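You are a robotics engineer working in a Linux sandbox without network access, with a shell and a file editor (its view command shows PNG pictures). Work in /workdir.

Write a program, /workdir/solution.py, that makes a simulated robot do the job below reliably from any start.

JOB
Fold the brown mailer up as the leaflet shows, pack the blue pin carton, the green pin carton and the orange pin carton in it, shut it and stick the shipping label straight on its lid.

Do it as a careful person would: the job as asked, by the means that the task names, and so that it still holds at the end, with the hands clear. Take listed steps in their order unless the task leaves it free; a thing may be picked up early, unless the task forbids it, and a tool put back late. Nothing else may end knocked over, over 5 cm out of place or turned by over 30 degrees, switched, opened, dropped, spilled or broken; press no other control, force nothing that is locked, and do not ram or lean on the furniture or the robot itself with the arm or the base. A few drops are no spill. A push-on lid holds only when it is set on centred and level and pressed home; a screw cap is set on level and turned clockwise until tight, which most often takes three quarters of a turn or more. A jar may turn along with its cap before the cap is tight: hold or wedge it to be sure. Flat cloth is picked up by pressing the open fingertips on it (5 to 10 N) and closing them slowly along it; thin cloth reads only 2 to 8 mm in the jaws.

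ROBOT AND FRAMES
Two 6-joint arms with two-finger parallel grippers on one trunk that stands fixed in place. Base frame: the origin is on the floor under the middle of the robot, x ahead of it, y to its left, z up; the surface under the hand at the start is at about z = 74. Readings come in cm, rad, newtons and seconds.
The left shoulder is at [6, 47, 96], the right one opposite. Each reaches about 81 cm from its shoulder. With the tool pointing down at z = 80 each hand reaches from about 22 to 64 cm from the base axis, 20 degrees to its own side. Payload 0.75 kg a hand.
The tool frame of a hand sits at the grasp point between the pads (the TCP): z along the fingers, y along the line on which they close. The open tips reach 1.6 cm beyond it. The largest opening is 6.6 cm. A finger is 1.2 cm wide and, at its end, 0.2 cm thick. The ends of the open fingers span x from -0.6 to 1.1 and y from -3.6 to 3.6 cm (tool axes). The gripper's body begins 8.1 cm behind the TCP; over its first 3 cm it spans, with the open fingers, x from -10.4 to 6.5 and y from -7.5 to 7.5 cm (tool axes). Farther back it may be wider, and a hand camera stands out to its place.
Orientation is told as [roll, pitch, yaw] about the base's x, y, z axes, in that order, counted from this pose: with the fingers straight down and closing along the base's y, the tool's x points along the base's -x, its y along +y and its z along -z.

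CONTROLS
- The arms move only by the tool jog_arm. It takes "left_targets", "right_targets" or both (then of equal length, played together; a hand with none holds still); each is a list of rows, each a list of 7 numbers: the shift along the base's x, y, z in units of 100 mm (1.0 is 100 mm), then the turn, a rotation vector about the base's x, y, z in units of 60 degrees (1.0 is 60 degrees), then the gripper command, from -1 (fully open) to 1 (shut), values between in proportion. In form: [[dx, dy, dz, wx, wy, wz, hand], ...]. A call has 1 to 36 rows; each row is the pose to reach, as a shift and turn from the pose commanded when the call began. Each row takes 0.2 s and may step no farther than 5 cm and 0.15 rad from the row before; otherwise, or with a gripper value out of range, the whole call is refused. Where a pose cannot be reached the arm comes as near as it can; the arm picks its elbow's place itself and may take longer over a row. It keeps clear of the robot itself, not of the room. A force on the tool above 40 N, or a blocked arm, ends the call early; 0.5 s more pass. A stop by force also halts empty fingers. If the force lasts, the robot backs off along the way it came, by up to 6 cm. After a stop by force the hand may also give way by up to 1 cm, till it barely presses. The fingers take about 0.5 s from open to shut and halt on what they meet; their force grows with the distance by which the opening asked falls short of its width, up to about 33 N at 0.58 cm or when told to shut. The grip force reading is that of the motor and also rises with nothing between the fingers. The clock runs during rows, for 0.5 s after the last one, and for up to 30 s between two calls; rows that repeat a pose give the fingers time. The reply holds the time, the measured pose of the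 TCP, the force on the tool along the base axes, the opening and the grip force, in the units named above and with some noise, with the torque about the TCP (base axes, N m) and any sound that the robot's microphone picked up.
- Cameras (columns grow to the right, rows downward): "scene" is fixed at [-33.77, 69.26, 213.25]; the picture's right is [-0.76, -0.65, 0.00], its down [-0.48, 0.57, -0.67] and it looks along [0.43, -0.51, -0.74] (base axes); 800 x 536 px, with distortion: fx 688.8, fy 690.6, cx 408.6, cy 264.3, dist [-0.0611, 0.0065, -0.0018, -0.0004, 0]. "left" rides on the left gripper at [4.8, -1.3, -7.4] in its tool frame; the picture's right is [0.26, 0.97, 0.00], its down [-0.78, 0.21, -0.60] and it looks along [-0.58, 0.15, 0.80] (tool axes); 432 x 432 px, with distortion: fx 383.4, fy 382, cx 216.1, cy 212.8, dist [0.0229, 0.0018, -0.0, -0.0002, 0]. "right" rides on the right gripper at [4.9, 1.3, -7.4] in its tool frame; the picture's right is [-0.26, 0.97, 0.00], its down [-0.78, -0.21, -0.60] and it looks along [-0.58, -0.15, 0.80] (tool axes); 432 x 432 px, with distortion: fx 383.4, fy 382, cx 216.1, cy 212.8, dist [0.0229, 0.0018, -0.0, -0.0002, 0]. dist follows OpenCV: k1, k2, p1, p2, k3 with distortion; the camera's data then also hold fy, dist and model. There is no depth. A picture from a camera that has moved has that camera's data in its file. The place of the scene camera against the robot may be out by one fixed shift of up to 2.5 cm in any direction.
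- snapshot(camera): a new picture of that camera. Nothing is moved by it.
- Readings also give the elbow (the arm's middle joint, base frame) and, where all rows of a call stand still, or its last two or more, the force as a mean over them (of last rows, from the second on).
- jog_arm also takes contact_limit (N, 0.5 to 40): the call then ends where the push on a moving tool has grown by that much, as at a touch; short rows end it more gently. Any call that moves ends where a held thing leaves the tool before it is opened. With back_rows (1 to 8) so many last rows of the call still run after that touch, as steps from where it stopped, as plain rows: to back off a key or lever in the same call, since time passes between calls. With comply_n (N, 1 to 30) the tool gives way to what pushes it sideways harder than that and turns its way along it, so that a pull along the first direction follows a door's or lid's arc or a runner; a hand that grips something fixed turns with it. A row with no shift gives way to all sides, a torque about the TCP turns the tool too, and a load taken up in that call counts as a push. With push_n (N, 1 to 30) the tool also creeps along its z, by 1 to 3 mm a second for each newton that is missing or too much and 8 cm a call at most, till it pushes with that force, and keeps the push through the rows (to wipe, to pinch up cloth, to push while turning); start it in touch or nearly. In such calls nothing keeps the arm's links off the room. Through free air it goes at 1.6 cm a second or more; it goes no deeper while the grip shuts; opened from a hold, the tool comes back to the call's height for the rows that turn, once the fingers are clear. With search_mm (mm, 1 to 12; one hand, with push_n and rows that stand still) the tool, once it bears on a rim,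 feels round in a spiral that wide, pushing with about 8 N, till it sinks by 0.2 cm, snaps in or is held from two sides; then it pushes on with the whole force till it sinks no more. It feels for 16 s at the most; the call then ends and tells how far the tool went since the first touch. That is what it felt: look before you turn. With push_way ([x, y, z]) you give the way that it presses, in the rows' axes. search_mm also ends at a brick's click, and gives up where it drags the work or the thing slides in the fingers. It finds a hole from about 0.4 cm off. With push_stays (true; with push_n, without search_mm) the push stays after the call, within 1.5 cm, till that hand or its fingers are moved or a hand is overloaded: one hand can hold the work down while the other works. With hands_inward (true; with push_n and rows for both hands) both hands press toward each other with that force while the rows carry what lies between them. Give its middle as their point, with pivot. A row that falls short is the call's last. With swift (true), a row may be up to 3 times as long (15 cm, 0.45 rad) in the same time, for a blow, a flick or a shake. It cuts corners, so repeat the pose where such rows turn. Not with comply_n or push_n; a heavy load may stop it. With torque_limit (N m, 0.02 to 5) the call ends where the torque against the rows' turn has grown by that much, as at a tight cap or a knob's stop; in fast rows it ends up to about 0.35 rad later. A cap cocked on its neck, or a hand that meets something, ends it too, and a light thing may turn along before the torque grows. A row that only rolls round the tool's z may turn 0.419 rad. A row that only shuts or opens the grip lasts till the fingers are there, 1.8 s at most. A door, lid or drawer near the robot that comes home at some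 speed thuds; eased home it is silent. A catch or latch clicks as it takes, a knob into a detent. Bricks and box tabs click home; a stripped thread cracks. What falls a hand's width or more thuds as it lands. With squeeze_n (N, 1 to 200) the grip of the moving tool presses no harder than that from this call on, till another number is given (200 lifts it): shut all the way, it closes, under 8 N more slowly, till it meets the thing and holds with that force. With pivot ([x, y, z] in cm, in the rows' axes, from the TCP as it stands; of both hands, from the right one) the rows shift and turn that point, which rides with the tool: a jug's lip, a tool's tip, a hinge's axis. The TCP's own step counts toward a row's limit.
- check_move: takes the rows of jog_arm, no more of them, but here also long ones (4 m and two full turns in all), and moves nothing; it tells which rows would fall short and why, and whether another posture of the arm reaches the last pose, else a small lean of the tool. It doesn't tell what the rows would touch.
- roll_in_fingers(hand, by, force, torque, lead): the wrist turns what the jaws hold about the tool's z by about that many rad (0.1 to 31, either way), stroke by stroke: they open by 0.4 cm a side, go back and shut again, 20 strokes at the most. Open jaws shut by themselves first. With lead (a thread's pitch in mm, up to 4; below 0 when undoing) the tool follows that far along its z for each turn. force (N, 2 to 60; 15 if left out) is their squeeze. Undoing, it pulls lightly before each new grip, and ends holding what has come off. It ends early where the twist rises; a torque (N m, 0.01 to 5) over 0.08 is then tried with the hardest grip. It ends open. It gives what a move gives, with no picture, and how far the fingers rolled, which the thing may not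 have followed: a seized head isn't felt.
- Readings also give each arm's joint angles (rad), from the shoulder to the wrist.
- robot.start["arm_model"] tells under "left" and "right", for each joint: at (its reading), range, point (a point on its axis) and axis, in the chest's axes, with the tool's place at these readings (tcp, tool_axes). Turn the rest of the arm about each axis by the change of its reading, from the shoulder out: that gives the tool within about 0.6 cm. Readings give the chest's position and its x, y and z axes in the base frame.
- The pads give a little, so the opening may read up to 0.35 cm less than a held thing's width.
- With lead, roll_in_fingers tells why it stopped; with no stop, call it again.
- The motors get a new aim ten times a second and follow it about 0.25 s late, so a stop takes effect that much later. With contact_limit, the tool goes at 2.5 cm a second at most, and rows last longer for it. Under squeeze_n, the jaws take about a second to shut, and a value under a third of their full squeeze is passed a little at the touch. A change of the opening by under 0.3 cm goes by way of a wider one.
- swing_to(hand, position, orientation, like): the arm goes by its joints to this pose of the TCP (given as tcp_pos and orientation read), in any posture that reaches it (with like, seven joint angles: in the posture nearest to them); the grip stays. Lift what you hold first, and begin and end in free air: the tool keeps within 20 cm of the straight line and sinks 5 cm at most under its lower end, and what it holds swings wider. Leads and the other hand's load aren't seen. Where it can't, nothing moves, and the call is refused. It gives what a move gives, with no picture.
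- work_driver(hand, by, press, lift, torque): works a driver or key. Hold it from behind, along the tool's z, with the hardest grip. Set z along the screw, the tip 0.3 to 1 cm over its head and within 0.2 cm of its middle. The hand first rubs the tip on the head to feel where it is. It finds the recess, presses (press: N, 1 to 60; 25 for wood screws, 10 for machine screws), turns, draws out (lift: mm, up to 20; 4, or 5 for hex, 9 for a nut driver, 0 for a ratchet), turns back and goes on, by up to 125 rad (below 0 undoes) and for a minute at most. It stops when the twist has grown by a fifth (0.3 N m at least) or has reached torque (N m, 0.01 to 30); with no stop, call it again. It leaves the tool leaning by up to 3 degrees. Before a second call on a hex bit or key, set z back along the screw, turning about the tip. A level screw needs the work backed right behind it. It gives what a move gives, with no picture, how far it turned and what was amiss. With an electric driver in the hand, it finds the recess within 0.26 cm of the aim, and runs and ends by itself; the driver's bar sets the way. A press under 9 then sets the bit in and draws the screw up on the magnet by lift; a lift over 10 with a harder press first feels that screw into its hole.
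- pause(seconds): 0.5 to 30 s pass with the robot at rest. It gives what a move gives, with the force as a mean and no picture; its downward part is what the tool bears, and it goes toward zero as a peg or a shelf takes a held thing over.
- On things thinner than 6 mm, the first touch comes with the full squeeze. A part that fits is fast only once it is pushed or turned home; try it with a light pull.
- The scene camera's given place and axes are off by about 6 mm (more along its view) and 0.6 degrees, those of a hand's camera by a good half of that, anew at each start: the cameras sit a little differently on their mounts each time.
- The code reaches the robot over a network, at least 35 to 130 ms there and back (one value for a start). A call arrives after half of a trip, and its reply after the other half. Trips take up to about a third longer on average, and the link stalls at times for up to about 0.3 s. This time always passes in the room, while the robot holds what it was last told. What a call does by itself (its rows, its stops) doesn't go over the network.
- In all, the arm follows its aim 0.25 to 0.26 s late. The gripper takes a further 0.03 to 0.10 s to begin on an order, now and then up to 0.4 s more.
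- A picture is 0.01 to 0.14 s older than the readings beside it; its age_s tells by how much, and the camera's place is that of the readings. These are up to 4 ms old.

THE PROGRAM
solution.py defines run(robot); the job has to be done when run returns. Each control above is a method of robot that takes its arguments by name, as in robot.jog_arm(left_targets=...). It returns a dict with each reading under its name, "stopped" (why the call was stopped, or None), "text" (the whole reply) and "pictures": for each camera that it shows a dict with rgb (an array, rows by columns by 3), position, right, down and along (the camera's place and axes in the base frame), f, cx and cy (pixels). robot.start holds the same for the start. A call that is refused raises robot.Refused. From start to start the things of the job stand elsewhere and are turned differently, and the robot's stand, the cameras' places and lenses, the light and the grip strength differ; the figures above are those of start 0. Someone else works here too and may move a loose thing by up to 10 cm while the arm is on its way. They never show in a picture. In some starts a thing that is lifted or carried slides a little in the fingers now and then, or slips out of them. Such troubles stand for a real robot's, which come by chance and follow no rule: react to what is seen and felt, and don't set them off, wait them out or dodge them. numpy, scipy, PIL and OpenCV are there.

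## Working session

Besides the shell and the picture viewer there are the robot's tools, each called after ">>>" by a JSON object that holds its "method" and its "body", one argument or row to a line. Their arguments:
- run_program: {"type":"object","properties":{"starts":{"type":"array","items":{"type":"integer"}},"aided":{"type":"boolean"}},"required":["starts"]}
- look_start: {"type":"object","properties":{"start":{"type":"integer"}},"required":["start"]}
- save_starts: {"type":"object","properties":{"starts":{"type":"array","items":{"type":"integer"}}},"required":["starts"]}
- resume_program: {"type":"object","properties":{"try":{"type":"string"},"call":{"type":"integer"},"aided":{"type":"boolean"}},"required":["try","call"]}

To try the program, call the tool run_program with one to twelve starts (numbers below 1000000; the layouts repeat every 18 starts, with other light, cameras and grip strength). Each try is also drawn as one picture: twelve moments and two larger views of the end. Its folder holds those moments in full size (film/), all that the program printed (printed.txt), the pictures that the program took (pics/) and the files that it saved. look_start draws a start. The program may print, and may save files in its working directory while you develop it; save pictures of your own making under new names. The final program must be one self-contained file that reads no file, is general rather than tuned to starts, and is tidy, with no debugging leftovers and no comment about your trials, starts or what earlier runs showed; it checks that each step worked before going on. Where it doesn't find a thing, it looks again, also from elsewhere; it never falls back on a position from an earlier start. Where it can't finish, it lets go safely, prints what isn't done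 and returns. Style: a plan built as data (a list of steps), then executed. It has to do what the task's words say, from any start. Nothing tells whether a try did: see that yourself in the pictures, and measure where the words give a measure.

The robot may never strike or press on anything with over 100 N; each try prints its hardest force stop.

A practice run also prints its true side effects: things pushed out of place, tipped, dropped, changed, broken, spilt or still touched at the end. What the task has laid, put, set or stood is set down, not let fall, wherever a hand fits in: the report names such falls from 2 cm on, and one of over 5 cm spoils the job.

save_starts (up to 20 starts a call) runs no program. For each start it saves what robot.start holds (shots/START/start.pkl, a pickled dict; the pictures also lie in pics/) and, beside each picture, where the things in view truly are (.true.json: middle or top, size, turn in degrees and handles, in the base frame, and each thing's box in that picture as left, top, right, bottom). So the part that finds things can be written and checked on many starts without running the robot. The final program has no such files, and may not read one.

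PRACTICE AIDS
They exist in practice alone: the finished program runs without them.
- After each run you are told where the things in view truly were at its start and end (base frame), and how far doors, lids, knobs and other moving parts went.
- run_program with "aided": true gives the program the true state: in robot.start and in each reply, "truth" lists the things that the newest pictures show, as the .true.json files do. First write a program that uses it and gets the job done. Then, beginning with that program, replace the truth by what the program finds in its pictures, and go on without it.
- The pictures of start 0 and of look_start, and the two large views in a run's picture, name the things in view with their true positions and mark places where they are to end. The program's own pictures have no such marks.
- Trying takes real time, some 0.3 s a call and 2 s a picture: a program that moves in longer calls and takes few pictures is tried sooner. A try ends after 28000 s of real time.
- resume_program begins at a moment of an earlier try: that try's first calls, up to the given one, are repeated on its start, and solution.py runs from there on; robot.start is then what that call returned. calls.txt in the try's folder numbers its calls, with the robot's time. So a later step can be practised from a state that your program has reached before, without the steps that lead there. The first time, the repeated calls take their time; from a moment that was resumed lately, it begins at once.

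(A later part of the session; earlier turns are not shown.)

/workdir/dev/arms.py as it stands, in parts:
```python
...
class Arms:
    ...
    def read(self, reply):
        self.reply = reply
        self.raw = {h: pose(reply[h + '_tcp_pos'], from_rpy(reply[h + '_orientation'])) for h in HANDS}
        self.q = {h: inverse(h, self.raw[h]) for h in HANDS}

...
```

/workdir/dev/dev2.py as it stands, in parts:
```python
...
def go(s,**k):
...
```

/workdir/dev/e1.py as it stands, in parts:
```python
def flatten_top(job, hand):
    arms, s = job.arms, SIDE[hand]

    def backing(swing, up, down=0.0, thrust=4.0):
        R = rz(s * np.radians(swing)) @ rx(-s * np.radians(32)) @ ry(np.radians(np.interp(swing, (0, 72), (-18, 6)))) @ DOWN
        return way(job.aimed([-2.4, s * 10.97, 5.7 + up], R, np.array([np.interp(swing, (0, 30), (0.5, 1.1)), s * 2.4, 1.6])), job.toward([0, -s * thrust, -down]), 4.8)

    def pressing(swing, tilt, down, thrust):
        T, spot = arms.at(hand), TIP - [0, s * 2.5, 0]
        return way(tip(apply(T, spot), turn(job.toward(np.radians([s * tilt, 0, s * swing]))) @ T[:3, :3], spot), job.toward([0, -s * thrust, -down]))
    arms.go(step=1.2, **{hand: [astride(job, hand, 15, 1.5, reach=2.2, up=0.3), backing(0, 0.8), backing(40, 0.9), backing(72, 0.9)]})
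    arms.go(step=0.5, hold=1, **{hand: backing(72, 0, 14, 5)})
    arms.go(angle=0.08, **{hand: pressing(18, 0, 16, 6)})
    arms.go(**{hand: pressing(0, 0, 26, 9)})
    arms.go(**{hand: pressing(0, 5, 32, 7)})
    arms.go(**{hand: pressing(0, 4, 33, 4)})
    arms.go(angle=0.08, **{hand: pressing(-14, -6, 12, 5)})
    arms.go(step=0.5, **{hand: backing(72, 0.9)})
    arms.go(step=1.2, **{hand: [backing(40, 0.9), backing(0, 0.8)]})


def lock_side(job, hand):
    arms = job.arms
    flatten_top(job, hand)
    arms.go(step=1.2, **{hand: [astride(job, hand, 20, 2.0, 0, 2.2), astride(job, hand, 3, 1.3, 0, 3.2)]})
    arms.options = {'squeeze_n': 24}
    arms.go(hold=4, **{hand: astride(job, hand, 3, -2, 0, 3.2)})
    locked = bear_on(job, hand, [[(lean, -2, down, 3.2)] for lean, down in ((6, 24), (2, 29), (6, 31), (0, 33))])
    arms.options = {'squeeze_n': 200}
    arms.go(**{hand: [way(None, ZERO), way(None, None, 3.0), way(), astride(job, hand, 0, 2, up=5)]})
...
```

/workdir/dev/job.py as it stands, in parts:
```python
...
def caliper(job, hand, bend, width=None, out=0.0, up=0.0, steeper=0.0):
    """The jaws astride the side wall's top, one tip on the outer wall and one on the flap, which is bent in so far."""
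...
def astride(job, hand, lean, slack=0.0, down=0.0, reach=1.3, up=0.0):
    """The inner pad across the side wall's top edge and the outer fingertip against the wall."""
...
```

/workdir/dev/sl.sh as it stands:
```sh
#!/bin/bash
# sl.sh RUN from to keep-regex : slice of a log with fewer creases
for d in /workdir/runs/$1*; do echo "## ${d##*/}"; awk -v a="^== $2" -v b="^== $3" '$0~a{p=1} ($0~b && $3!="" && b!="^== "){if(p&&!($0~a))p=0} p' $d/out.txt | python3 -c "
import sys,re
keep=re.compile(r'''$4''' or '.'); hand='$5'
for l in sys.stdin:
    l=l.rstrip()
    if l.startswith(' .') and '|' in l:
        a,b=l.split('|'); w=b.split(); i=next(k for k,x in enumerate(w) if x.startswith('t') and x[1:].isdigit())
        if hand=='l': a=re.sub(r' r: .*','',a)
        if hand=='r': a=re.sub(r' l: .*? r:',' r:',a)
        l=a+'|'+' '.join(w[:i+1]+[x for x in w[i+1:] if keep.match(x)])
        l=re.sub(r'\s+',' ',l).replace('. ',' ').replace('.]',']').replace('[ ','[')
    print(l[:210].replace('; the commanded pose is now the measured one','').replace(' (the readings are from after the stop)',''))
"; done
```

>>> {"method": "resume_program", "body": {
  "try": "077_start13",
  "call": 188,
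  "aided": true
}}

```text
start 13: the program ran to its end; ended at 384 s after 16 calls; force stops 0; side effects: mailer front is still touched; picture: runs/082_start13/film.png
truly, at the start (base frame, cm): brown mailer middle [28.0, 8.6, 74.1], turned -82.0 degrees; blue pin carton middle [50.4, 32.8, 74.8], turned -150.0 degrees; brown mailer inside top [28.4, 8.7, 74.3], turned -82.0 degrees; green pin carton middle [27.0, 43.8, 74.8], turned 9.0 degrees; orange pin carton middle [49.8, 48.2, 74.8], turned -15.0 degrees; shipping label middle [32.5, -36.3, 81.5], turned -60.0 degrees; brown mailer right outer wall middle [30.1, -5.7, 74.1], turned to -0.0 degrees (shut 90.0, open 0.0); brown mailer right wall top middle [30.7, -9.7, 74.1], turned to 0.0 degrees (shut 90.0, open 0.0); brown mailer right front ear middle [20.8, -5.6, 74.1], turned to -0.0 degrees (shut 90.0, open 0.0); brown mailer right back ear middle [39.0, -3.0, 74.1], turned to 0.0 degrees (shut 90.0, open 0.0); brown mailer front wall middle [18.9, 7.3, 74.1], turned to -0.0 degrees (shut 90.0, open 0.0); brown mailer right inner wall middle [31.2, -13.6, 74.1], turned to 0.0 degrees (shut 90.0, open 0.0); brown mailer back wall middle [37.3, 9.9, 74.1], turned to -0.0 degrees (shut 90.0, open 0.0); brown mailer left lid wing middle [44.5, 23.5, 74.1], turned to 0.0 degrees (shut 90.0, open 0.0); brown mailer right lid wing middle [48.0, -1.1, 74.1], turned to 0.0 degrees (shut 90.0, open 0.0); brown mailer left back ear middle [35.3, 22.8, 74.1], turned to 0.0 degrees (shut 90.0, open 0.0)
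truly, at the end (base frame, cm): brown mailer middle [42.1, -2.3, 74.1], turned -94.0 degrees; blue pin carton middle [39.8, 55.9, 74.8], turned -150.0 degrees; green pin carton middle [27.0, 43.8, 74.8], turned 9.0 degrees; orange pin carton middle [49.8, 48.2, 74.8], turned -15.0 degrees; shipping label middle [32.5, -36.3, 81.5], turned -60.0 degrees; brown mailer right front ear middle [38.0, -12.6, 77.9], turned to 89.5 degrees (shut 90.0, open 0.0); brown mailer left inner wall middle [43.0, 9.7, 81.7], turned to 77.3 degrees (shut 90.0, open 0.0); brown mailer front wall middle [36.2, -1.9, 77.8], turned to 85.4 degrees (shut 90.0, open 0.0); brown mailer left lid wing middle [48.5, 9.7, 86.9], turned to -0.9 degrees (shut 90.0, open 0.0); brown mailer right inner wall middle [41.5, -12.4, 78.0], turned to 100.2 degrees (shut 90.0, open 0.0); brown mailer right outer wall middle [41.4, -13.1, 77.8], turned to 89.7 degrees (shut 90.0, open 0.0); brown mailer left wall top middle [43.2, 13.1, 80.2], turned to 32.1 degrees (shut 90.0, open 0.0); brown mailer right wall top middle [41.4, -12.8, 81.5], turned to 79.1 degrees (shut 90.0, open 0.0); brown mailer left front ear middle [39.5, 8.7, 77.9], turned to 83.2 degrees (shut 90.0, open 0.0); brown mailer left outer wall middle [43.0, 10.8, 77.0], turned to 51.4 degrees (shut 90.0, open 0.0); brown mailer left back ear middle [45.9, 8.1, 77.6], turned to 87.2 degrees (shut 90.0, open 0.0)
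truly, parts that move: brown mailer right outer wall turns from 90 (shut) to 0 (open) degrees: -0 at the start, -0 to 89.7 on the way, 89.7 at the end; brown mailer right wall top turns from 90 (shut) to 0 (open) degrees: 0 at the start, 0 to 79.2 on the way, 79.1 at the end; brown mailer right front ear turns from 90 (shut) to 0 (open) degrees: -0 at the start, -0 to 89.5 on the way, 89.5 at the end; brown mailer right back ear turns from 90 (shut) to 0 (open) degrees: 0 at the start, 0 to 0 on the way, 0 at the end; brown mailer front wall turns from 90 (shut) to 0 (open) degrees: -0 at the start, -0 to 88.7 on the way, 85.4 at the end; brown mailer right inner wall turns from 90 (shut) to 0 (open) degrees: 0 at the start, 0 to 100.2 on the way, 100.2 at the end; brown mailer back wall turns from 90 (shut) to 0 (open) degrees: -0 at the start, -0 to 90.6 on the way, 90.6 at the end; brown mailer left lid wing turns from 90 (shut) to 0 (open) degrees: 0 at the start, -0.9 to 0 on the way, -0.9 at the end
```

>>> {"method": "resume_program", "body": {
  "try": "077_start10",
  "call": 135,
  "aided": true
}}

```text
start 10: the program ran to its end; ended at 251 s after 12 calls; force stops 1, the hardest at 47 N; side effects: mailer front is still touched; mailer right side is still touched; mailer right inner is still touched; picture: runs/083_start10/film.png
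truly, at the start (base frame, cm): brown mailer middle [34.1, -7.0, 74.1], turned -72.0 degrees; blue pin carton middle [54.7, 21.0, 74.8], turned -43.0 degrees; brown mailer inside top [34.4, -6.8, 74.3], turned -72.0 degrees; green pin carton middle [33.3, 28.4, 74.8], turned 25.0 degrees; orange pin carton middle [40.0, 44.4, 74.8], turned 114.0 degrees; shipping label middle [35.6, -43.1, 81.5], turned -113.0 degrees; brown mailer front wall middle [25.2, -9.8, 74.1], turned to -0.0 degrees (shut 90.0, open 0.0); brown mailer back wall middle [42.9, -4.1, 74.1], turned to -0.0 degrees (shut 90.0, open 0.0); brown mailer right outer wall middle [38.5, -20.8, 74.1], turned to -0.0 degrees (shut 90.0, open 0.0); brown mailer left inner wall middle [27.2, 14.4, 74.1], turned to 0.0 degrees (shut 90.0, open 0.0); brown mailer right front ear middle [29.3, -22.2, 74.1], turned to -0.0 degrees (shut 90.0, open 0.0); brown mailer right back ear middle [46.7, -16.6, 74.1], turned to 0.0 degrees (shut 90.0, open 0.0); brown mailer left wall top middle [28.4, 10.6, 74.1], turned to 0.0 degrees (shut 90.0, open 0.0); brown mailer left back ear middle [38.8, 8.2, 74.1], turned to 0.0 degrees (shut 90.0, open 0.0); brown mailer right wall top middle [39.7, -24.6, 74.1], turned to 0.0 degrees (shut 90.0, open 0.0); brown mailer left outer wall middle [29.6, 6.8, 74.1], turned to -0.0 degrees (shut 90.0, open 0.0)
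truly, at the end (base frame, cm): brown mailer middle [43.6, 2.3, 74.2], turned -86.0 degrees; blue pin carton middle [56.1, 34.4, 74.8], turned -30.0 degrees; brown mailer inside top [44.0, 2.3, 74.3], turned -86.0 degrees; green pin carton middle [31.9, 40.1, 74.8], turned 90.0 degrees; orange pin carton middle [40.0, 44.4, 74.8], turned 114.0 degrees; brown mailer right wall top middle [44.2, -8.4, 81.8], turned to 10.6 degrees (shut 90.0, open 0.0); brown mailer right inner wall middle [44.0, -5.2, 80.3], turned to 109.8 degrees (shut 90.0, open 0.0); brown mailer right outer wall middle [44.2, -8.5, 77.8], turned to 90.4 degrees (shut 90.0, open 0.0); brown mailer right front ear middle [40.8, -8.3, 77.8], turned to 92.6 degrees (shut 90.0, open 0.0); brown mailer left front ear middle [36.9, 14.9, 77.7], turned to 0.1 degrees (shut 90.0, open 0.0); brown mailer right back ear middle [48.1, -7.4, 78.1], turned to 101.4 degrees (shut 90.0, open 0.0); brown mailer front wall middle [37.7, 1.9, 77.8], turned to 86.4 degrees (shut 90.0, open 0.0); brown mailer right lid wing middle [52.5, -9.6, 86.6], turned to 0.1 degrees (shut 90.0, open 0.0); brown mailer left outer wall middle [42.7, 16.8, 74.2], turned to 0.2 degrees (shut 90.0, open 0.0); brown mailer back wall middle [49.9, 2.7, 77.7], turned to 78.1 degrees (shut 90.0, open 0.0); brown mailer left back ear middle [49.1, 15.7, 77.6], turned to -0.5 degrees (shut 90.0, open 0.0)
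truly, parts that move: brown mailer front wall turns from 90 (shut) to 0 (open) degrees: -0 at the start, -0 to 86.5 on the way, 86.4 at the end; brown mailer back wall turns from 90 (shut) to 0 (open) degrees: -0 at the start, -0 to 78.3 on the way, 78.1 at the end; brown mailer right outer wall turns from 90 (shut) to 0 (open) degrees: -0 at the start, -0 to 93.9 on the way, 90.4 at the end; brown mailer left inner wall turns from 90 (shut) to 0 (open) degrees: 0 at the start, 0 to 0 on the way, 0 at the end; brown mailer right front ear turns from 90 (shut) to 0 (open) degrees: -0 at the start, -0 to 148.3 on the way, 92.6 at the end; brown mailer right back ear turns from 90 (shut) to 0 (open) degrees: 0 at the start, 0 to 109.4 on the way, 101.4 at the end; brown mailer left wall top turns from 90 (shut) to 0 (open) degrees: 0 at the start, 0 to 0.7 on the way, 0.7 at the end; brown mailer left back ear turns from 90 (shut) to 0 (open) degrees: 0 at the start, -0.5 to 0 on the way, -0.5 at the end
```

```bash
cd /workdir/dev; ./sl.sh 082 lock "" 'front|back|L[oti][=~]' l;  ./sl.sh 083 lock "" 'front|back|R[oti][=~]' r
```

```text
## 082_start13
== lock_side_left call 188 t 350.7
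 .[189] flatten_top:827 l: e[-0.4 -0.6 0 ] F[3 -0 -1] w4.84|[42 -2.4] y-4 t0 front=87 back~91 Lo=90 Lt=30 Li=77
 .[190] flatten_top:828 l: e[-0.7 -0.3 -0.3] F[1 2 12] w4.96|[42 -2.4] y-4 t0 front=87 back~91 Lo=88 Lt=40 Li=77
 .[191] flatten_top:829 l: e[-0.4 1.2 -1.8] F[-0 9 5] w4.8|[42 -2.4] y-4 t0 front=87 back~91 Lo=90 Lt=24 Li=77
 .[192] flatten_top:830 l: e[-1.9 0.5 -2.7] F[3 4 4] w4.88|[42 -2.4] y-4 t0 front=87 back=91 Lo=90 Lt=24 Li=76
 .[193] flatten_top:831 l: e[-0.6 0.5 -0.7] F[-5 13 26] w4.96|[42 -2.4] y-4 t0 front=87 back=91 Lo=90 Lt=42 Li=76
 .[194] flatten_top:832 l: e[-0 0.4 -0.2] F[-3 11 31] w4.99|[42 -2.4] y-4 t0 front=87 back=91 Lo=90 Lt=45 Li=76
 .[195] flatten_top:833 l: e[-0.4 -0.6 -0.1] F[6 -4 4] w4.75|[42 -2.4] y-4 t0 front=87 back=91 Lo=88 Lt=30 Li=76
 .[196] flatten_top:834 l: e[-0.6 -0.6 -0 ] F[-1 1 -3] w4.84|[42.2 -2.5] y-5 t0 front=87 back~91 Lo=90 Lt=30 Li=75
 .[197] flatten_top:835 l: e[-0.4 -0.5 0.1] F[2 -1 -1] w4.84|[42.2 -2.5] y-5 t0 front=87 back~91 Lo=90 Lt=30 Li=75
 .[198] lock_side:841 l: e[-0.8 -2 1.9] F[-9 2 17] w3.15|[42.7 -2.9] y-8 t0 front=88 back~91 Lo=86 Lt=-10 Li=128
 .[199] lock_side:843 l: e[-0.7 -1.5 1.8] F[-11 5 17] w2.86|[42.8 -2.9] y-8 t0 front=89 back~91 Lo=88 Lt=-10 Li=130
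 .[200] bear_on:576 l: e[-2 -0.3 -2.1] F[1 -8 12] w0.94|[42.3 -2.4] y-5 t1 front=88 back~91 Lo=90 Lt=55 Li=124
 .[201] bear_on:576 l: e[-0.3 0 0.1] F[-1 5 35] w0.85|[42.3 -2.4] y-5 t5 front=88 back~91 Lo=90 Lt=60 Li=120
 .[202] bear_on:576 l: e[0.1 0.1 -0 ] F[8 -8 22] w0.94|[42.2 -2.4] y-5 t4 front=88 back~91 Lo=90 Lt=60 Li=120
 .[203] bear_on:576 l: e[-0.2 -0 0 ] F[-1 6 32] w0.82|[42.2 -2.4] y-5 t5 front=88 back~91 Lo=90 Lt=60 Li=119
 .[204] lock_side:846 l: e[-0.2 0.1 -0.4] F[0 -1 -2] w3.03|[42.1 -2.3] y-4 t0 front=85 back~91 Lo=51 Lt=32 Li=77
== end call 204 t 384.3
## 083_start10
== lock_side_right call 135 t 227.9
 .[136] flatten_top:827 r: e[-0.3 0.2 -0.2] F[0 -2 -0] w4.76 |[43.1 2 ] y2 t0 front=86 back~78 Ro=90 Rt=26 Ri=72
 .[137] flatten_top:828 r: e[-0.3 0.3 -0 ] F[-2 -5 17] w4.86 |[43.1 2 ] y2 t0 front=86 back~78 Ro=91 Rt=34 Ri=72
 .[138] flatten_top:829 r: e[-0.2 -1.2 -1.6] F[1 -11 7] w4.67 |[43.1 2.1] y2 t0 front=85 back~78 Ro=93 Rt=20 Ri=72
 .[139] flatten_top:830 r: e[-1.6 -0.6 -2.7] F[2 -4 4] w4.81 |[43.1 2.1] y2 t0 front=85 back=77 Ro=92 Rt=20 Ri=71
 .[140] flatten_top:831 r: e[-0.6 -0.3 -0.8] F[-4 -11 24] w4.95 |[43.1 2.1] y2 t0 front=85 back=77 Ro=94 Rt=39 Ri=67
 .[141] flatten_top:832 r: e[-0 -0.3 0 ] F[-6 -12 32] w4.96 |[43.1 2.1] y2 t0 front=85 back=77 Ro=94 Rt=42 Ri=63
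 .[142] flatten_top:833 r: e[-0.3 0.4 -0.3] F[5 3 1] w4.66 |[43 2] y2 t0 front=85 back=77 Ro=91 Rt=26 Ri=62
 .[143] flatten_top:834 r: e[-0.2 0.3 -0.2] F[-0 -2 -3] w4.78 |[43.3 2.2] y3 t0 front=85 back~77 Ro=90 Rt=26 Ri=62
 .[144] flatten_top:835 r: e[-0 0.2 0 ] F[4 0 -1] w4.83 |[43.3 2.2] y3 t0 front=85 back~77 Ro=90 Rt=26 Ri=62
 .[145] lock_side:841 r: e[-0.9 2 2.1] F[-12 -6 19] w3.09 |[43.4 2.3] y4 t0 front=85 back=78 Ro=92 Rt=6 Ri=110
 .[146] lock_side:843 r: e[-0.7 1.5 2 ] F[-14 -11 21] w3.01 |[43.5 2.3] y4 t0 front=85 back=78 Ro=92 Rt=4 Ri=113
   ! 147 ['stopped in row 5 (right hand): the force on the tool passed its limit at 47 N']
 .[147] bear_on:576 r: e[0 0 0] F[-1 -2 -1] w3.38 |[43.6 2.3] y4 t0 front=86 back=78 Ro=90 Rt=12 Ri=109
FAIL rst + 36] for h in HANDS}, free)
    ~~~~~~~~~^^^^^^^^^^^^^^^^^^^^^^^^^^^^^^^^^^^^^^^^^^^^^^^^^^^^^^^^^
  File "solution.py", line 297, in send
    raise Trouble(f'the arms were stopped: {stop}')
<run_path>.Trouble: the arms were stopped: stopped in row 5 (right hand): the force on the tool passed its limit at 47 N

== fail call 147 t 250.7
```

```bash
cd /workdir/dev; python3 - <<'E'
s=open('e1.py').read()
s=s.replace("pressing(18, 0, 16, 6)","pressing(-15, 0, 16, 6)").replace("pressing(-14, -6, 12, 5)","pressing(10, -6, 12, 5)")
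s=s.replace("    arms.go(step=1.2, **{hand: [astride(job, hand, 20, 2.0, 0, 2.2), astride(job, hand, 3, 1.3, 0, 3.2)]})\n","    arms.go(step=1.2, **{hand: [caliper(job, hand, bend) for bend in (110, 130, 145, 160)]})\n    arms.go(step=1.2, **{hand: astride(job, hand, 3, 1.0, 0, 3.2)})\n")
open('e1.py','w').write(s)
E
python3 mk2.py override n 1 + e1.py @ 077_start13:lock_side_left 077_start10:lock_side_right
```

```text
try 077_start13 call 188 t 350.7
try 077_start10 call 135 t 227.9
```

>>> {"method": "resume_program", "body": {
  "try": "082_start13",
  "call": 188,
  "aided": true
}}

```text
start 13: the program ran to its end; ended at 380 s after 16 calls; force stops 0; side effects: mailer front is still touched; picture: runs/084_start13/film.png
truly, at the start (base frame, cm): brown mailer middle [28.0, 8.6, 74.1], turned -82.0 degrees; blue pin carton middle [50.4, 32.8, 74.8], turned -150.0 degrees; brown mailer inside top [28.4, 8.7, 74.3], turned -82.0 degrees; green pin carton middle [27.0, 43.8, 74.8], turned 9.0 degrees; orange pin carton middle [49.8, 48.2, 74.8], turned -15.0 degrees; shipping label middle [32.5, -36.3, 81.5], turned -60.0 degrees; brown mailer right outer wall middle [30.1, -5.7, 74.1], turned to -0.0 degrees (shut 90.0, open 0.0); brown mailer right wall top middle [30.7, -9.7, 74.1], turned to 0.0 degrees (shut 90.0, open 0.0); brown mailer right front ear middle [20.8, -5.6, 74.1], turned to -0.0 degrees (shut 90.0, open 0.0); brown mailer right back ear middle [39.0, -3.0, 74.1], turned to 0.0 degrees (shut 90.0, open 0.0); brown mailer front wall middle [18.9, 7.3, 74.1], turned to -0.0 degrees (shut 90.0, open 0.0); brown mailer right inner wall middle [31.2, -13.6, 74.1], turned to 0.0 degrees (shut 90.0, open 0.0); brown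 mailer back wall middle [37.3, 9.9, 74.1], turned to -0.0 degrees (shut 90.0, open 0.0); brown mailer left lid wing middle [44.5, 23.5, 74.1], turned to 0.0 degrees (shut 90.0, open 0.0); brown mailer right lid wing middle [48.0, -1.1, 74.1], turned to 0.0 degrees (shut 90.0, open 0.0); brown mailer left back ear middle [35.3, 22.8, 74.1], turned to 0.0 degrees (shut 90.0, open 0.0)
truly, at the end (base frame, cm): brown mailer middle [42.2, -2.5, 74.1], turned -95.0 degrees; blue pin carton middle [39.8, 55.9, 74.8], turned -150.0 degrees; green pin carton middle [27.0, 43.8, 74.8], turned 9.0 degrees; orange pin carton middle [49.8, 48.2, 74.8], turned -15.0 degrees; shipping label middle [32.5, -36.3, 81.5], turned -60.0 degrees; brown mailer right front ear middle [38.0, -12.7, 77.8], turned to 89.5 degrees (shut 90.0, open 0.0); brown mailer left wall top middle [43.1, 7.9, 81.5], turned to 79.1 degrees (shut 90.0, open 0.0); brown mailer front wall middle [36.4, -2.0, 77.8], turned to 87.0 degrees (shut 90.0, open 0.0); brown mailer left lid wing middle [48.8, 9.3, 86.9], turned to -0.9 degrees (shut 90.0, open 0.0); brown mailer right inner wall middle [41.3, -12.6, 78.0], turned to 100.2 degrees (shut 90.0, open 0.0); brown mailer right outer wall middle [41.3, -13.4, 77.8], turned to 89.7 degrees (shut 90.0, open 0.0); brown mailer right wall top middle [41.3, -13.0, 81.5], turned to 79.1 degrees (shut 90.0, open 0.0); brown mailer left inner wall middle [43.1, 7.6, 78.0], turned to 100.2 degrees (shut 90.0, open 0.0); brown mailer left outer wall middle [43.2, 8.3, 77.8], turned to 89.7 degrees (shut 90.0, open 0.0); brown mailer left front ear middle [39.8, 8.2, 77.8], turned to 89.5 degrees (shut 90.0, open 0.0); brown mailer back wall middle [47.8, -3.0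, 77.8], turned to 90.7 degrees (shut 90.0, open 0.0)
truly, parts that move: brown mailer right outer wall turns from 90 (shut) to 0 (open) degrees: -0 at the start, -0 to 89.7 on the way, 89.7 at the end; brown mailer right wall top turns from 90 (shut) to 0 (open) degrees: 0 at the start, 0 to 79.2 on the way, 79.1 at the end; brown mailer right front ear turns from 90 (shut) to 0 (open) degrees: -0 at the start, -0 to 89.5 on the way, 89.5 at the end; brown mailer right back ear turns from 90 (shut) to 0 (open) degrees: 0 at the start, 0 to 0 on the way, 0 at the end; brown mailer front wall turns from 90 (shut) to 0 (open) degrees: -0 at the start, -0 to 87 on the way, 87 at the end; brown mailer right inner wall turns from 90 (shut) to 0 (open) degrees: 0 at the start, 0 to 100.2 on the way, 100.2 at the end; brown mailer back wall turns from 90 (shut) to 0 (open) degrees: -0 at the start, -0 to 90.7 on the way, 90.7 at the end; brown mailer left lid wing turns from 90 (shut) to 0 (open) degrees: 0 at the start, -0.9 to 0 on the way, -0.9 at the end
```

```bash
cd /workdir/dev; ./sl.sh 084 lock "" 'front|back|L[oti][=~]' l
```

```text
## 084_start13
== lock_side_left call 188 t 350.7
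 .[189] flatten_top:827 l: e[-0.5 -0.5 0 ] F[3 -0 -1] w4.84|[42 -2.4] y-4 t0 front=87 back~91 Lo=90 Lt=30 Li=77
 .[190] flatten_top:828 l: e[-0.7 -0.4 -0.2] F[0 1 12] w4.94|[42 -2.4] y-4 t0 front=87 back~91 Lo=88 Lt=36 Li=77
 .[191] flatten_top:829 l: e[-0.2 -0.3 -0.1] F[5 -1 9] w4.94|[42 -2.4] y-4 t0 front=87 back~91 Lo=90 Lt=43 Li=77
 .[192] flatten_top:830 l: e[-0.1 -0.2 -0.3] F[9 -1 16] w5.05|[42 -2.3] y-4 t0 front=87 back~91 Lo=90 Lt=77 Li=76
 .[193] flatten_top:831 l: e[-0 0.1 -0.2] F[0 6 25] w5.03|[42 -2.3] y-4 t0 front=87 back~91 Lo=89 Lt=91 Li=73
 .[194] flatten_top:832 l: e[-0 0 -0.1] F[-0 3 26] w5.05|[42 -2.3] y-4 t0 front=87 back~91 Lo=89 Lt=92 Li=72
 .[195] flatten_top:833 l: e[0.1 -0.1 0.2] F[6 -0 7] w4.98|[42 -2.3] y-4 t0 front=87 back~91 Lo=90 Lt=86 Li=72
 .[196] flatten_top:834 l: e[-0.3 -0.4 -0 ] F[-1 1 -3] w4.84|[42 -2.3] y-4 t0 front=87 back~91 Lo=88 Lt=50 Li=72
 .[197] flatten_top:835 l: e[-0.3 -0.4 0.1] F[3 -0 -1] w4.86|[42 -2.3] y-4 t0 front=87 back~91 Lo=90 Lt=50 Li=72
 .[198] lock_side:841 l: e[-0.5 -0.6 0.2] F[-3 6 2] w1.78|[42.2 -2.6] y-5 t0 front=87 back~91 Lo=90 Lt=63 Li=100
 .[199] lock_side:842 l: e[-0.8 -0.7 0.1] F[-4 1 1] w2.1|[42.2 -2.6] y-5 t0 front=87 back~91 Lo=90 Lt=64 Li=111
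 .[200] lock_side:844 l: e[-0.7 -0.5 0.1] F[-6 3 3] w0.87|[42.2 -2.6] y-5 t0 front=87 back~91 Lo=90 Lt=65 Li=115
 .[201] bear_on:576 l: e[-0.6 -0.5 -0 ] F[-0 -3 27] w0.94|[42.2 -2.6] y-5 t0 front=87 back~91 Lo=90 Lt=76 Li=104
 .[202] bear_on:576 l: e[-0.1 -0 -0.1] F[2 0 24] w0.89|[42.2 -2.6] y-5 t0 front=87 back~91 Lo=90 Lt=80 Li=100
   ! 203 ['heard: click, click']
 .[203] bear_on:576 l: e[0.1 0.1 -0 ] F[6 -6 23] w0.96|[42.2 -2.5] y-5 t0 front=87 back~91 Lo=90 Lt=80 Li=100
 .[204] lock_side:847 l: e[-0.2 0.2 -0.3] F[0 0 -1] w2.95|[42.2 -2.5] y-5 t0 front=87 back~91 Lo=90 Lt=79 Li=100
== end call 204 t 380.0
```

>>> {"method": "resume_program", "body": {
  "try": "083_start10",
  "call": 135,
  "aided": true
}}

```text
start 10: the program ran to its end; ended at 256 s after 17 calls; force stops 0; side effects: mailer front is still touched; picture: runs/085_start10/film.png
truly, at the start (base frame, cm): brown mailer middle [34.1, -7.0, 74.1], turned -72.0 degrees; blue pin carton middle [54.7, 21.0, 74.8], turned -43.0 degrees; brown mailer inside top [34.4, -6.8, 74.3], turned -72.0 degrees; green pin carton middle [33.3, 28.4, 74.8], turned 25.0 degrees; orange pin carton middle [40.0, 44.4, 74.8], turned 114.0 degrees; shipping label middle [35.6, -43.1, 81.5], turned -113.0 degrees; brown mailer front wall middle [25.2, -9.8, 74.1], turned to -0.0 degrees (shut 90.0, open 0.0); brown mailer back wall middle [42.9, -4.1, 74.1], turned to -0.0 degrees (shut 90.0, open 0.0); brown mailer right outer wall middle [38.5, -20.8, 74.1], turned to -0.0 degrees (shut 90.0, open 0.0); brown mailer left inner wall middle [27.2, 14.4, 74.1], turned to 0.0 degrees (shut 90.0, open 0.0); brown mailer right front ear middle [29.3, -22.2, 74.1], turned to -0.0 degrees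 (shut 90.0, open 0.0); brown mailer right back ear middle [46.7, -16.6, 74.1], turned to 0.0 degrees (shut 90.0, open 0.0); brown mailer left wall top middle [28.4, 10.6, 74.1], turned to 0.0 degrees (shut 90.0, open 0.0); brown mailer left back ear middle [38.8, 8.2, 74.1], turned to 0.0 degrees (shut 90.0, open 0.0); brown mailer right wall top middle [39.7, -24.6, 74.1], turned to 0.0 degrees (shut 90.0, open 0.0); brown mailer left outer wall middle [29.6, 6.8, 74.1], turned to -0.0 degrees (shut 90.0, open 0.0)
truly, at the end (base frame, cm): brown mailer middle [43.5, 2.4, 74.2], turned -86.0 degrees; blue pin carton middle [56.1, 34.4, 74.8], turned -30.0 degrees; brown mailer inside top [43.9, 2.4, 74.3], turned -86.0 degrees; green pin carton middle [31.9, 40.1, 74.8], turned 90.0 degrees; orange pin carton middle [40.0, 44.4, 74.8], turned 114.0 degrees; brown mailer right inner wall middle [44.3, -9.8, 82.0], turned to 72.0 degrees (shut 90.0, open 0.0); brown mailer left front ear middle [36.7, 14.9, 77.6], turned to 0.1 degrees (shut 90.0, open 0.0); brown mailer front wall middle [37.6, 2.0, 77.8], turned to 85.9 degrees (shut 90.0, open 0.0); brown mailer right wall top middle [44.5, -13.1, 80.2], turned to 31.9 degrees (shut 90.0, open 0.0); brown mailer right front ear middle [40.8, -8.5, 77.8], turned to 85.8 degrees (shut 90.0, open 0.0); brown mailer right lid wing middle [52.5, -9.5, 86.7], turned to 0.1 degrees (shut 90.0, open 0.0); brown mailer right outer wall middle [44.4, -10.7, 77.0], turned to 51.0 degrees (shut 90.0, open 0.0); brown mailer right back ear middle [48.1, -8.0, 78.1], turned to 87.0 degrees (shut 90.0, open 0.0); brown mailer left outer wall middle [42.5, 16.8, 74.2], turned to 0.4 degrees (shut 90.0, open 0.0); brown mailer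 left wall top middle [42.2, 20.8, 74.2], turned to 0.7 degrees (shut 90.0, open 0.0); brown mailer left back ear middle [48.9, 15.8, 77.6], turned to -0.5 degrees (shut 90.0, open 0.0)
truly, parts that move: brown mailer front wall turns from 90 (shut) to 0 (open) degrees: -0 at the start, -0 to 86.7 on the way, 85.9 at the end; brown mailer back wall turns from 90 (shut) to 0 (open) degrees: -0 at the start, -0 to 79.3 on the way, 79.3 at the end; brown mailer right outer wall turns from 90 (shut) to 0 (open) degrees: -0 at the start, -0 to 91 on the way, 51 at the end; brown mailer left inner wall turns from 90 (shut) to 0 (open) degrees: 0 at the start, 0 to 0 on the way, 0 at the end; brown mailer right front ear turns from 90 (shut) to 0 (open) degrees: -0 at the start, -0 to 103.8 on the way, 85.8 at the end; brown mailer right back ear turns from 90 (shut) to 0 (open) degrees: 0 at the start, 0 to 96.2 on the way, 87 at the end; brown mailer left wall top turns from 90 (shut) to 0 (open) degrees: 0 at the start, 0 to 0.7 on the way, 0.7 at the end; brown mailer left back ear turns from 90 (shut) to 0 (open) degrees: 0 at the start, -0.5 to 0 on the way, -0.5 at the end
```

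```bash
cd /workdir/dev; ./sl.sh 085 lock "" 'front|back|R[oti][=~]' r; ./sl.sh 077_start7 shut_lid "" 'front|back|lid|tuck|.w' l | head -24;  ./sl.sh 077_start5 crease_back take_front 'front|back|lid' l | head -30
```

```text
## 085_start10
== lock_side_right call 135 t 227.9
 .[136] flatten_top:827 r: e[-0.3 0.2 -0.3] F[1 -2 -1] w4.78 |[43 2] y2 t0 front=87 back~78 Ro=90 Rt=26 Ri=72
 .[137] flatten_top:828 r: e[-0.4 0.3 -0 ] F[-3 -6 18] w4.85 |[43 2] y2 t0 front=87 back~78 Ro=91 Rt=33 Ri=72
 .[138] flatten_top:829 r: e[-0.2 0.1 -0.1] F[4 -0 8] w4.9 |[43 2] y2 t0 front=87 back~78 Ro=91 Rt=45 Ri=72
 .[139] flatten_top:830 r: e[-0 0.1 -0.2] F[5 -3 21] w5.0 |[43 2] y2 t0 front=86 back~78 Ro=91 Rt=58 Ri=72
 .[140] flatten_top:831 r: e[0 -0 -0.1] F[-0 -8 24] w5.03 |[43 2] y2 t0 front=86 back~78 Ro=91 Rt=61 Ri=69
 .[141] flatten_top:832 r: e[0 -0 -0.1] F[1 -4 26] w5.07 |[43 2] y2 t0 front=86 back~78 Ro=91 Rt=64 Ri=66
 .[142] flatten_top:833 r: e[0.1 0 0.2] F[6 1 8] w4.91 |[43 2] y2 t0 front=87 back~78 Ro=90 Rt=58 Ri=65
 .[143] flatten_top:834 r: e[-0.3 0.2 -0.3] F[0 -3 -4] w4.79 |[43 2] y2 t0 front=87 back~78 Ro=90 Rt=33 Ri=65
 .[144] flatten_top:835 r: e[0.1 0.1 0 ] F[3 -0 -1] w4.86 |[43 2] y2 t0 front=87 back~78 Ro=90 Rt=33 Ri=65
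 .[145] lock_side:841 r: e[-0.3 0.4 0.5] F[-5 -10 7] w2.04 |[43.4 2.4] y4 t0 front=86 back=78 Ro=90 Rt=45 Ri=111
 .[146] lock_side:842 r: e[-1.1 1.1 0.1] F[-6 1 2] w2.19 |[43.5 2.4] y4 t0 front=86 back=78 Ro=90 Rt=46 Ri=113
 .[147] lock_side:844 r: e[-0.9 0.6 0.1] F[-7 -4 5] w1.51 |[43.5 2.4] y4 t0 front=86 back=78 Ro=90 Rt=48 Ri=117
 .[148] bear_on:576 r: e[-0.7 0.3 0 ] F[-5 -2 31] w1.04 |[43.5 2.4] y5 t0 front=86 back=78 Ro=90 Rt=51 Ri=123
 .[149] bear_on:576 r: e[-0.1 -0 -0.1] F[0 -1 25] w0.94 |[43.5 2.4] y5 t0 front=86 back=79 Ro=90 Rt=54 Ri=123
 .[150] bear_on:576 r: e[0.1 -0.1 0 ] F[5 5 23] w0.99 |[43.5 2.4] y4 t0 front=86 back=79 Ro=90 Rt=54 Ri=122
 .[151] bear_on:576 r: e[-0.1 0 -0.1] F[1 -0 28] w0.83 |[43.5 2.4] y4 t0 front=86 back=79 Ro=90 Rt=57 Ri=122
 .[152] lock_side:847 r: e[0.1 0 -0.3] F[2 6 -2] w3.03 |[43.5 2.4] y4 t0 front=86 back~79 Ro=51 Rt=32 Ri=72
== end call 152 t 255.9
## 077_start7
== shut_lid call 306 t 542.2
 .[307] shut_lid:701 l: e[-0.2 0.5 -0.2] F[-5 2 -0] w6.59|[38 2.1] y0 t0 front~83 back=91 lid=18 tuck=58 Lw=82 Rw=81
 .[308] shut_lid:702 l: e[1.6 0.6 1.1] F[3 6 10] w3.86 |[36.5 2.3] y6 t0 front=83 back=91 lid=19 tuck=144 Lw=83 Rw=82
   ! 309 ['stopped in row 4 (left hand): the held thing left the tool']
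   ! 310 ['stopped in row 1 (left hand): the held thing left the tool']
 .[311] shut_lid:703 l: e[0.6 0.5 0.2] F[3 1 4] w4.07 |[36.4 2.3] y6 t0 front=83 back=91 lid=52 tuck=141 Lw=88 Rw~82
 .[312] shut_lid:704 l: e[1.4 0.4 1.6] F[-2 8 15] w4.12 |[36.4 2.3] y6 t0 front=83 back=91 lid=44 tuck=137 Lw=88 Rw~82
   ! 313 ['stopped in row 32 (left hand): the force on the tool passed its limit at 45 N']
 .[313] shut_lid:705 l: e[0 0 0] F[-0 -2 3] w2.52 |[42.2 -1.9] y131 t0 front~83 back=83 lid=-9 tuck=172 Lw=55 Rw=57
shut_lid: the arms were stopped: stopped in row 32 (left hand): the force on the tool passed its limit at 45 N
 .[314] recover:804 l: e[0 -0.2 0.1] F[1 -0 -0] w5.06|[42.3 -1.6] y133 t0 front~83 back=83 lid=-10 tuck=156 Lw=55 Rw=57
 .[315] recover:805 l: e[-0.4 -0.6 0.1] F[-0 -0 -2] w5.02|[42.3 -1.6] y133 t0 front~83 back=83 lid=-3 tuck=99 Lw=55 Rw=57
 .[316] shut_lid:701 l: e[-0.2 -0.4 0.5] F[1 -0 2] w6.59|[42.3 -1.6] y133 t0 front~83 back=83 lid=-3 tuck=99 Lw=55 Rw=57
   ! 317 ['stopped in row 15 (left hand): the force on the tool passed its limit at 45 N']
 .[317] shut_lid:702 l: e[0 0 0] F[1 -2 2] w4.45 |[42.2 -1.6] y133 t0 front~83 back=91 lid=-2 tuck=102 Lw=55 Rw=57
shut_lid: the arms were stopped: stopped in row 15 (left hand): the force on the tool passed its limit at 45 N
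 .[318] recover:804 l: e[-0.1 -0.1 -0.1] F[2 -3 1] w6.55|[42.2 -1.6] y133 t0 front~83 back=91 lid=-2 tuck=99 Lw=55 Rw=57
 .[319] recover:805 l: e[-0.3 0.1 -0.3] F[-1 0 -2] w6.55|[42.2 -1.6] y133 t0 front~83 back=91 lid=-2 tuck=99 Lw=55 Rw=57
 .[320] shut_lid:701 l: e[-0 0.2 0.2] F[1 -1 2] w6.55|[42.2 -1.6] y133 t0 front~83 back=91 lid=-2 tuck=99 Lw=55 Rw=57
 .[321] shut_lid:702 l: e[-0.5 -0.3 -0.1] F[-1 5 1] w3.84 |[42.2 -1.6] y133 t0 front~83 back=91 lid=4 tuck=98 Lw=55 Rw=57
 .[322] shut_lid:703 l: e[-0.4 -0.2 0.1] F[1 -1 1] w3.84 |[42.2 -1.6] y133 t0 front~83 back=91 lid=4 tuck=98 Lw=55 Rw=57
 .[323] shut_lid:704 l: e[-0.4 -0.3 0.4] F[-5 4 3] w3.84 |[42.2 -1.6] y133 t0 front~83 back=91 lid=6 tuck=98 Lw=55 Rw=57
 .[324] shut_lid:705 l: e[-1 0.9 -2.1] F[0 1 1] w1.05 |[42.2 -1.6] y133 t0 front~83 back=91 tuck=98 Lw=55 Rw=57
## 077_start5
== crease_back call 76 t 92.8
 .[77] crease_back:391 l: e[-0.2 0 0 ] F[-3 -0 1] w0.0|[32.2 7.5] y1 t0 back~14 lid=-2
   ! 78 ['stopped in row 4 (left hand): the force on the tool passed its limit at 47 N']
 .[78] crease_back:392 l: e[0 0 0] F[2 -1 3] w0.0 |[32.2 7.5] y1 t0 back~14 lid=-2
crease_back: the arms were stopped: stopped in row 4 (left hand): the force on the tool passed its limit at 47 N
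 .[79] recover:804 l: e[-1 -0.3 -0 ] F[-14 8 8] w2.07 |[32.2 7.5] y1 t0 back~14 lid=-2
 .[80] recover:805 l: e[0.4 0.2 0.1] F[6 -1 -3] w2.52 |[32.2 7.5] y1 t0 back=14 lid=-2
 .[81] crease_back:391 l: e[0.6 -0.2 0.6] F[-5 1 2] w0.0 |[32.2 7.5] y1 t0 back~14 lid=-2
   ! 82 ['stopped in row 4 (left hand): the force on the tool passed its limit at 56 N']
 .[82] crease_back:392 l: e[0 0 0] F[3 0 2] w0.0 |[32.3 7.5] y1 t0 back~14 lid=-2
crease_back: the arms were stopped: stopped in row 4 (left hand): the force on the tool passed its limit at 56 N
 .[83] recover:804 l: e[-1 -0.2 -0 ] F[-17 8 10] w2.07 |[32.3 7.5] y1 t0 back~14 lid=-2
 .[84] recover:805 l: e[0.6 1 -0.3] F[6 -1 -2] w2.52 |[32.3 7.5] y1 t0 back=14 lid=-2
 .[85] crease_back:391 l: e[0.8 0.7 0.3] F[-3 1 2] w0.0 |[32.3 7.5] y1 t0 back~14 lid=-2
 .[86] crease_back:392 l: e[3.4 4.3 2.4] F[-2 6 7] w0.0 |[32.3 7.5] y1 t0 back=14 lid=-2
 .[87] crease_back:393 l: e[0.8 1 0.2] F[4 -2 -2] w0.0 |[31.7 7.4] y2 t0 back~14 lid=9
 .[88] crease_back:394 l: e[1.1 0.9 0.4] F[-1 2 2] w0.0 |[31.5 7.4] y3 t0 back=105
 .[89] crease_back:395 l: e[0 0.9 0.3] F[3 4 19] w0.0 |[29.5 7.3] y7 t0 back=139
 .[91] crease_back:398 l: e[0.6 1 0.4] F[-1 -0 -1] w0.0 |[30.7 7.6] y4 t2 back=77
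LOOK 4 [93] l ok=True flaw=0.007 m=87 sh=0.78 e[-0.34 -0.21] y-0.2 Ri=56+7 Rt=6-6
```

```bash
cd /workdir/dev; for s in 10 7 2 13; do ./sl.sh 077_start$s start_back take_front 'front|back|lid|R[oi]' | grep -E "crease_back:39[3-9]|LOOK|start_back:.*|##" | cut -c1-190; done; grep -h "back wall turns" ../runs/07[5-7]*/printed.txt | head -0; ./sl.sh 077_start5 start_back crease_back 'front|back|lid|R[oi]'
```

```text
## 077_start10
 .[70] start_back:371 l: e[-0 -0.1 -0.2] F[-5 -0 7] w0.2 r: e[-0.1 0.1 -0.2] F[-7 0 7] w0.2 |[35.7 0.8] y2 t55 Ro=-3 Ri=60
 .[71] start_back:372 l: e[-0.1 -0.1 -0.2] F[3 -3 -2] w0.2 r: e[-0.2 0.1 -0.2] F[4 3 -2] w0.2 |[32.3 0.6] y2 t0 Ro=2 Ri=56
LOOK 3 [76] l ok=True flaw=0.020 m=138 sh=0.88 e[-0.09  0.3 ] y-0.2 back=20-0
 .[79] crease_back:393 l: e[0.4 0.1 0 ] F[3 -1 -1] w0.0 r: e[-0 -0 -0] F[0 0 10] w0.24 |[32.2 0.5] y2 t0 back~20 lid=8 Ri=61
 .[80] crease_back:394 l: e[0.8 0.4 0.3] F[1 2 2] w0.0 r: e[-0 -0 -0] F[0 -0 9] w0.24 |[32.2 0.5] y2 t0 back=114 Ri=61
 .[81] crease_back:395 l: e[-0.5 0 0.1] F[3 5 20] w0.0 r: e[-0.1 -0 -0.1] F[2 -0 10] w0.36 |[29.1 -0.4] y11 t0 back=139 Ri=61
 .[83] crease_back:398 l: e[0.2 0.1 -0.2] F[3 -1 -2] w0.0 r: e[-0.1 0 -0.1] F[-1 0 11] w0.27 |[30.4 0.2] y7 t2 back=77 Ri=59
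LOOK 4 [85] l ok=True flaw=0.015 m=66 sh=0.57 e[-0.03 -0.16] y0.7 Lbe=-1-9
## 077_start7
 .[85] start_back:371 l: e[-0.1 -0.3 0 ] F[-5 -0 8] w0.21 r: e[-0 0 -0.1] F[-6 -0 6] w0.21 |[35.6 -0.8] y3 t55 Ro=-4 Ri=59
 .[86] start_back:372 l: e[-0.1 -0.1 -0.3] F[3 -3 -2] w0.21 r: e[-0.1 0.1 -0.3] F[3 3 -1] w0.21 |[32.2 -0.8] y3 t0 Ro=2 Ri=56
LOOK 4 [91] l ok=True flaw=0.022 m=145 sh=0.89 e[0.27 0.05] y-0.4 back=19+0
 .[94] crease_back:393 l: e[0.2 -0 0 ] F[2 -2 1] w0.0 r: e[-0 -0.1 -0.1] F[0 1 9] w0.27 |[31.9 -1 ] y3 t0 back~19 lid=8 Ri=58
 .[95] crease_back:394 l: e[0.6 0.1 0.2] F[-2 4 3] w0.0 r: e[-0 -0.1 -0.1] F[1 -0 10] w0.27 |[31.9 -1 ] y3 t0 back=118 Ri=58
 .[96] crease_back:395 l: e[0.2 -0.2 0.8] F[4 3 22] w0.0 r: e[-0.1 -0.2 -0.1] F[0 0 10] w0.32 |[30.2 -1.5] y8 t0 back=141 Ri=58
 .[98] crease_back:398 l: e[-0.2 0 -0.1] F[4 -1 -2] w0.0 r: e[-0.1 -0.1 -0.1] F[-0 -1 10] w0.29 |[30.5 -1.3] y7 t1 back=81 Ri=58
LOOK 5 [100] l ok=True flaw=0.015 m=106 sh=0.84 e[0.38 0.21] y-0.2
## 077_start2
 .[82] start_back:371 l: e[-0.1 -0.1 -0.2] F[-6 -1 7] w0.21 r: e[0.1 0 -0.1] F[-6 -0 7] w0.21 |[36.3 10.2] y-2 t55 Ro=-4 Ri=60
 .[83] start_back:372 l: e[-0.3 -0.2 -0.1] F[3 -2 -1] w0.21 r: e[-0.2 0 -0.4] F[3 3 -2] w0.21 |[32.7 10.3] y-2 t0 Ri=57
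LOOK 4 [88] l ok=True flaw=0.003 m=153 sh=0.90 e[-0.31  0.09] y0.7 back=19-0
 .[91] crease_back:393 l: e[0.2 -0 -0 ] F[4 -1 -2] w0.0 r: e[0 -0.1 -0.1] F[0 0 10] w0.24 |[32.4 10.3] y-1 t0 back~19 lid=8 Ri=60
 .[92] crease_back:394 l: e[0.3 0.2 0.2] F[-1 2 2] w0.0 r: e[0 -0.1 -0.1] F[1 1 11] w0.24 |[32.4 10.3] y-1 t0 back=121 Ri=60
 .[93] crease_back:395 l: e[0.9 0 1.3] F[5 6 29] w0.0 r: e[0 -0.1 -0.1] F[0 2 9] w0.24 |[32.1 10.2] y0 t0 back=143 Ri=59
 .[95] crease_back:398 l: e[0.2 0.2 -0.1] F[-4 -0 2] w0.0 r: e[-0 -0.1 -0.1] F[-0 -0 10] w0.27 |[31.8 10.2] y1 t0 back=84 Ri=58
LOOK 5 [97] l ok=True flaw=0.001 m=129 sh=0.94 e[-0.31  0.12] y-0.1 Ri=58+4
## 077_start13
 .[63] start_back:371 l: e[-0 -0.2 -0.2] F[-6 0 8] w0.2 r: e[-0 0 -0.1] F[-7 -4 10] w0.2 |[34.8 9.7] y2 t55 Ro=-3 Ri=61
 .[64] start_back:372 l: e[-0.2 -0.1 -0.2] F[3 -1 -0] w0.2 r: e[-0.2 0.1 -0.4] F[3 3 -2] w0.2 |[31.2 9.7] y1 t1 Ri=57
LOOK 3 [69] l ok=True flaw=0.013 m=127 sh=0.88 e[ 0.24 -0.02] y-0.5 back=20+0
 .[72] crease_back:393 l: e[0.2 0.1 0 ] F[4 -1 -2] w0.0 r: e[-0 -0 -0] F[1 1 10] w0.2 |[31.1 9.6] y2 t0 back~20 lid=8 Ri=62
 .[73] crease_back:394 l: e[0.4 0.2 0.2] F[-1 3 2] w0.0 r: e[-0 -0 -0] F[0 2 10] w0.2 |[31.1 9.6] y2 t0 back=118 Ri=62
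 .[74] crease_back:395 l: e[0.8 -0.1 1 ] F[5 4 26] w0.0 r: e[-0.1 -0.1 -0 ] F[-0 2 8] w0.2 |[30.6 9.5] y3 t0 back=142 Ri=62
 .[76] crease_back:398 l: e[0.1 0.1 -0.1] F[-3 -1 0] w0.0 r: e[-0.1 -0 -0 ] F[-1 1 10] w0.2 |[30.4 9.5] y4 t0 back=84 Ri=62
LOOK 4 [78] l ok=True flaw=0.023 m=106 sh=0.84 e[0.31 0.  ] y-0.6
## 077_start5
== start_back call 67 t 76.3
 .[68] pinch_flaps:346 l: e[-0.1 0.1 -0.1] F[-3 -0 0] w6.59 r: e[0 -0.2 -0 ] F[-0 0 1] w6.59 |[32.4 7.5] y1 t0 Ri=32
 .[69] pinch_flaps:347 l: e[-0.1 -0.2 -0.1] F[-1 1 2] w0.18 r: e[-0.1 0.1 -0 ] F[-2 -1 1] w0.18 |[32.3 7.5] y1 t0 Ro=4 Ri=53
 .[70] start_back:371 l: e[-0.4 -0.4 -0.1] F[-8 -1 9] w0.18 r: e[-0.4 0.1 -0.2] F[-8 -2 8] w0.18 |[34.9 7.5] y1 t56 Ri=57
 .[71] start_back:372 l: e[-0.2 -0.1 -0.2] F[2 -2 -1] w0.18 r: e[-0.3 0.2 -0.3] F[2 4 -2] w0.18 |[32.1 7.6] y1 t0 Ri=55
 .[72] drop_flap:353 l: e[-0 0 -0.1] F[3 -1 -2] w5.99 r: e[-0.2 0.2 -0.2] F[0 1 0] w0.18 |[32.1 7.6] y1 t0 Ro=2 Ri=54
 .[73] bear_down:117 r: e[-0.1 0 -0.1] F[-3 -2 12] w0.18 |[32.2 7.5] y1 t0 Ri=61
 .[74] bear_down:118 r: e[-0 -0 -0] F[2 -1 14] w0.18 |[32.2 7.5] y1 t0 Ri=62
LOOK 3 [76] l ok=True flaw=0.015 m=152 sh=0.87 e[-0.4   0.08] y0.2 back=14-1
```

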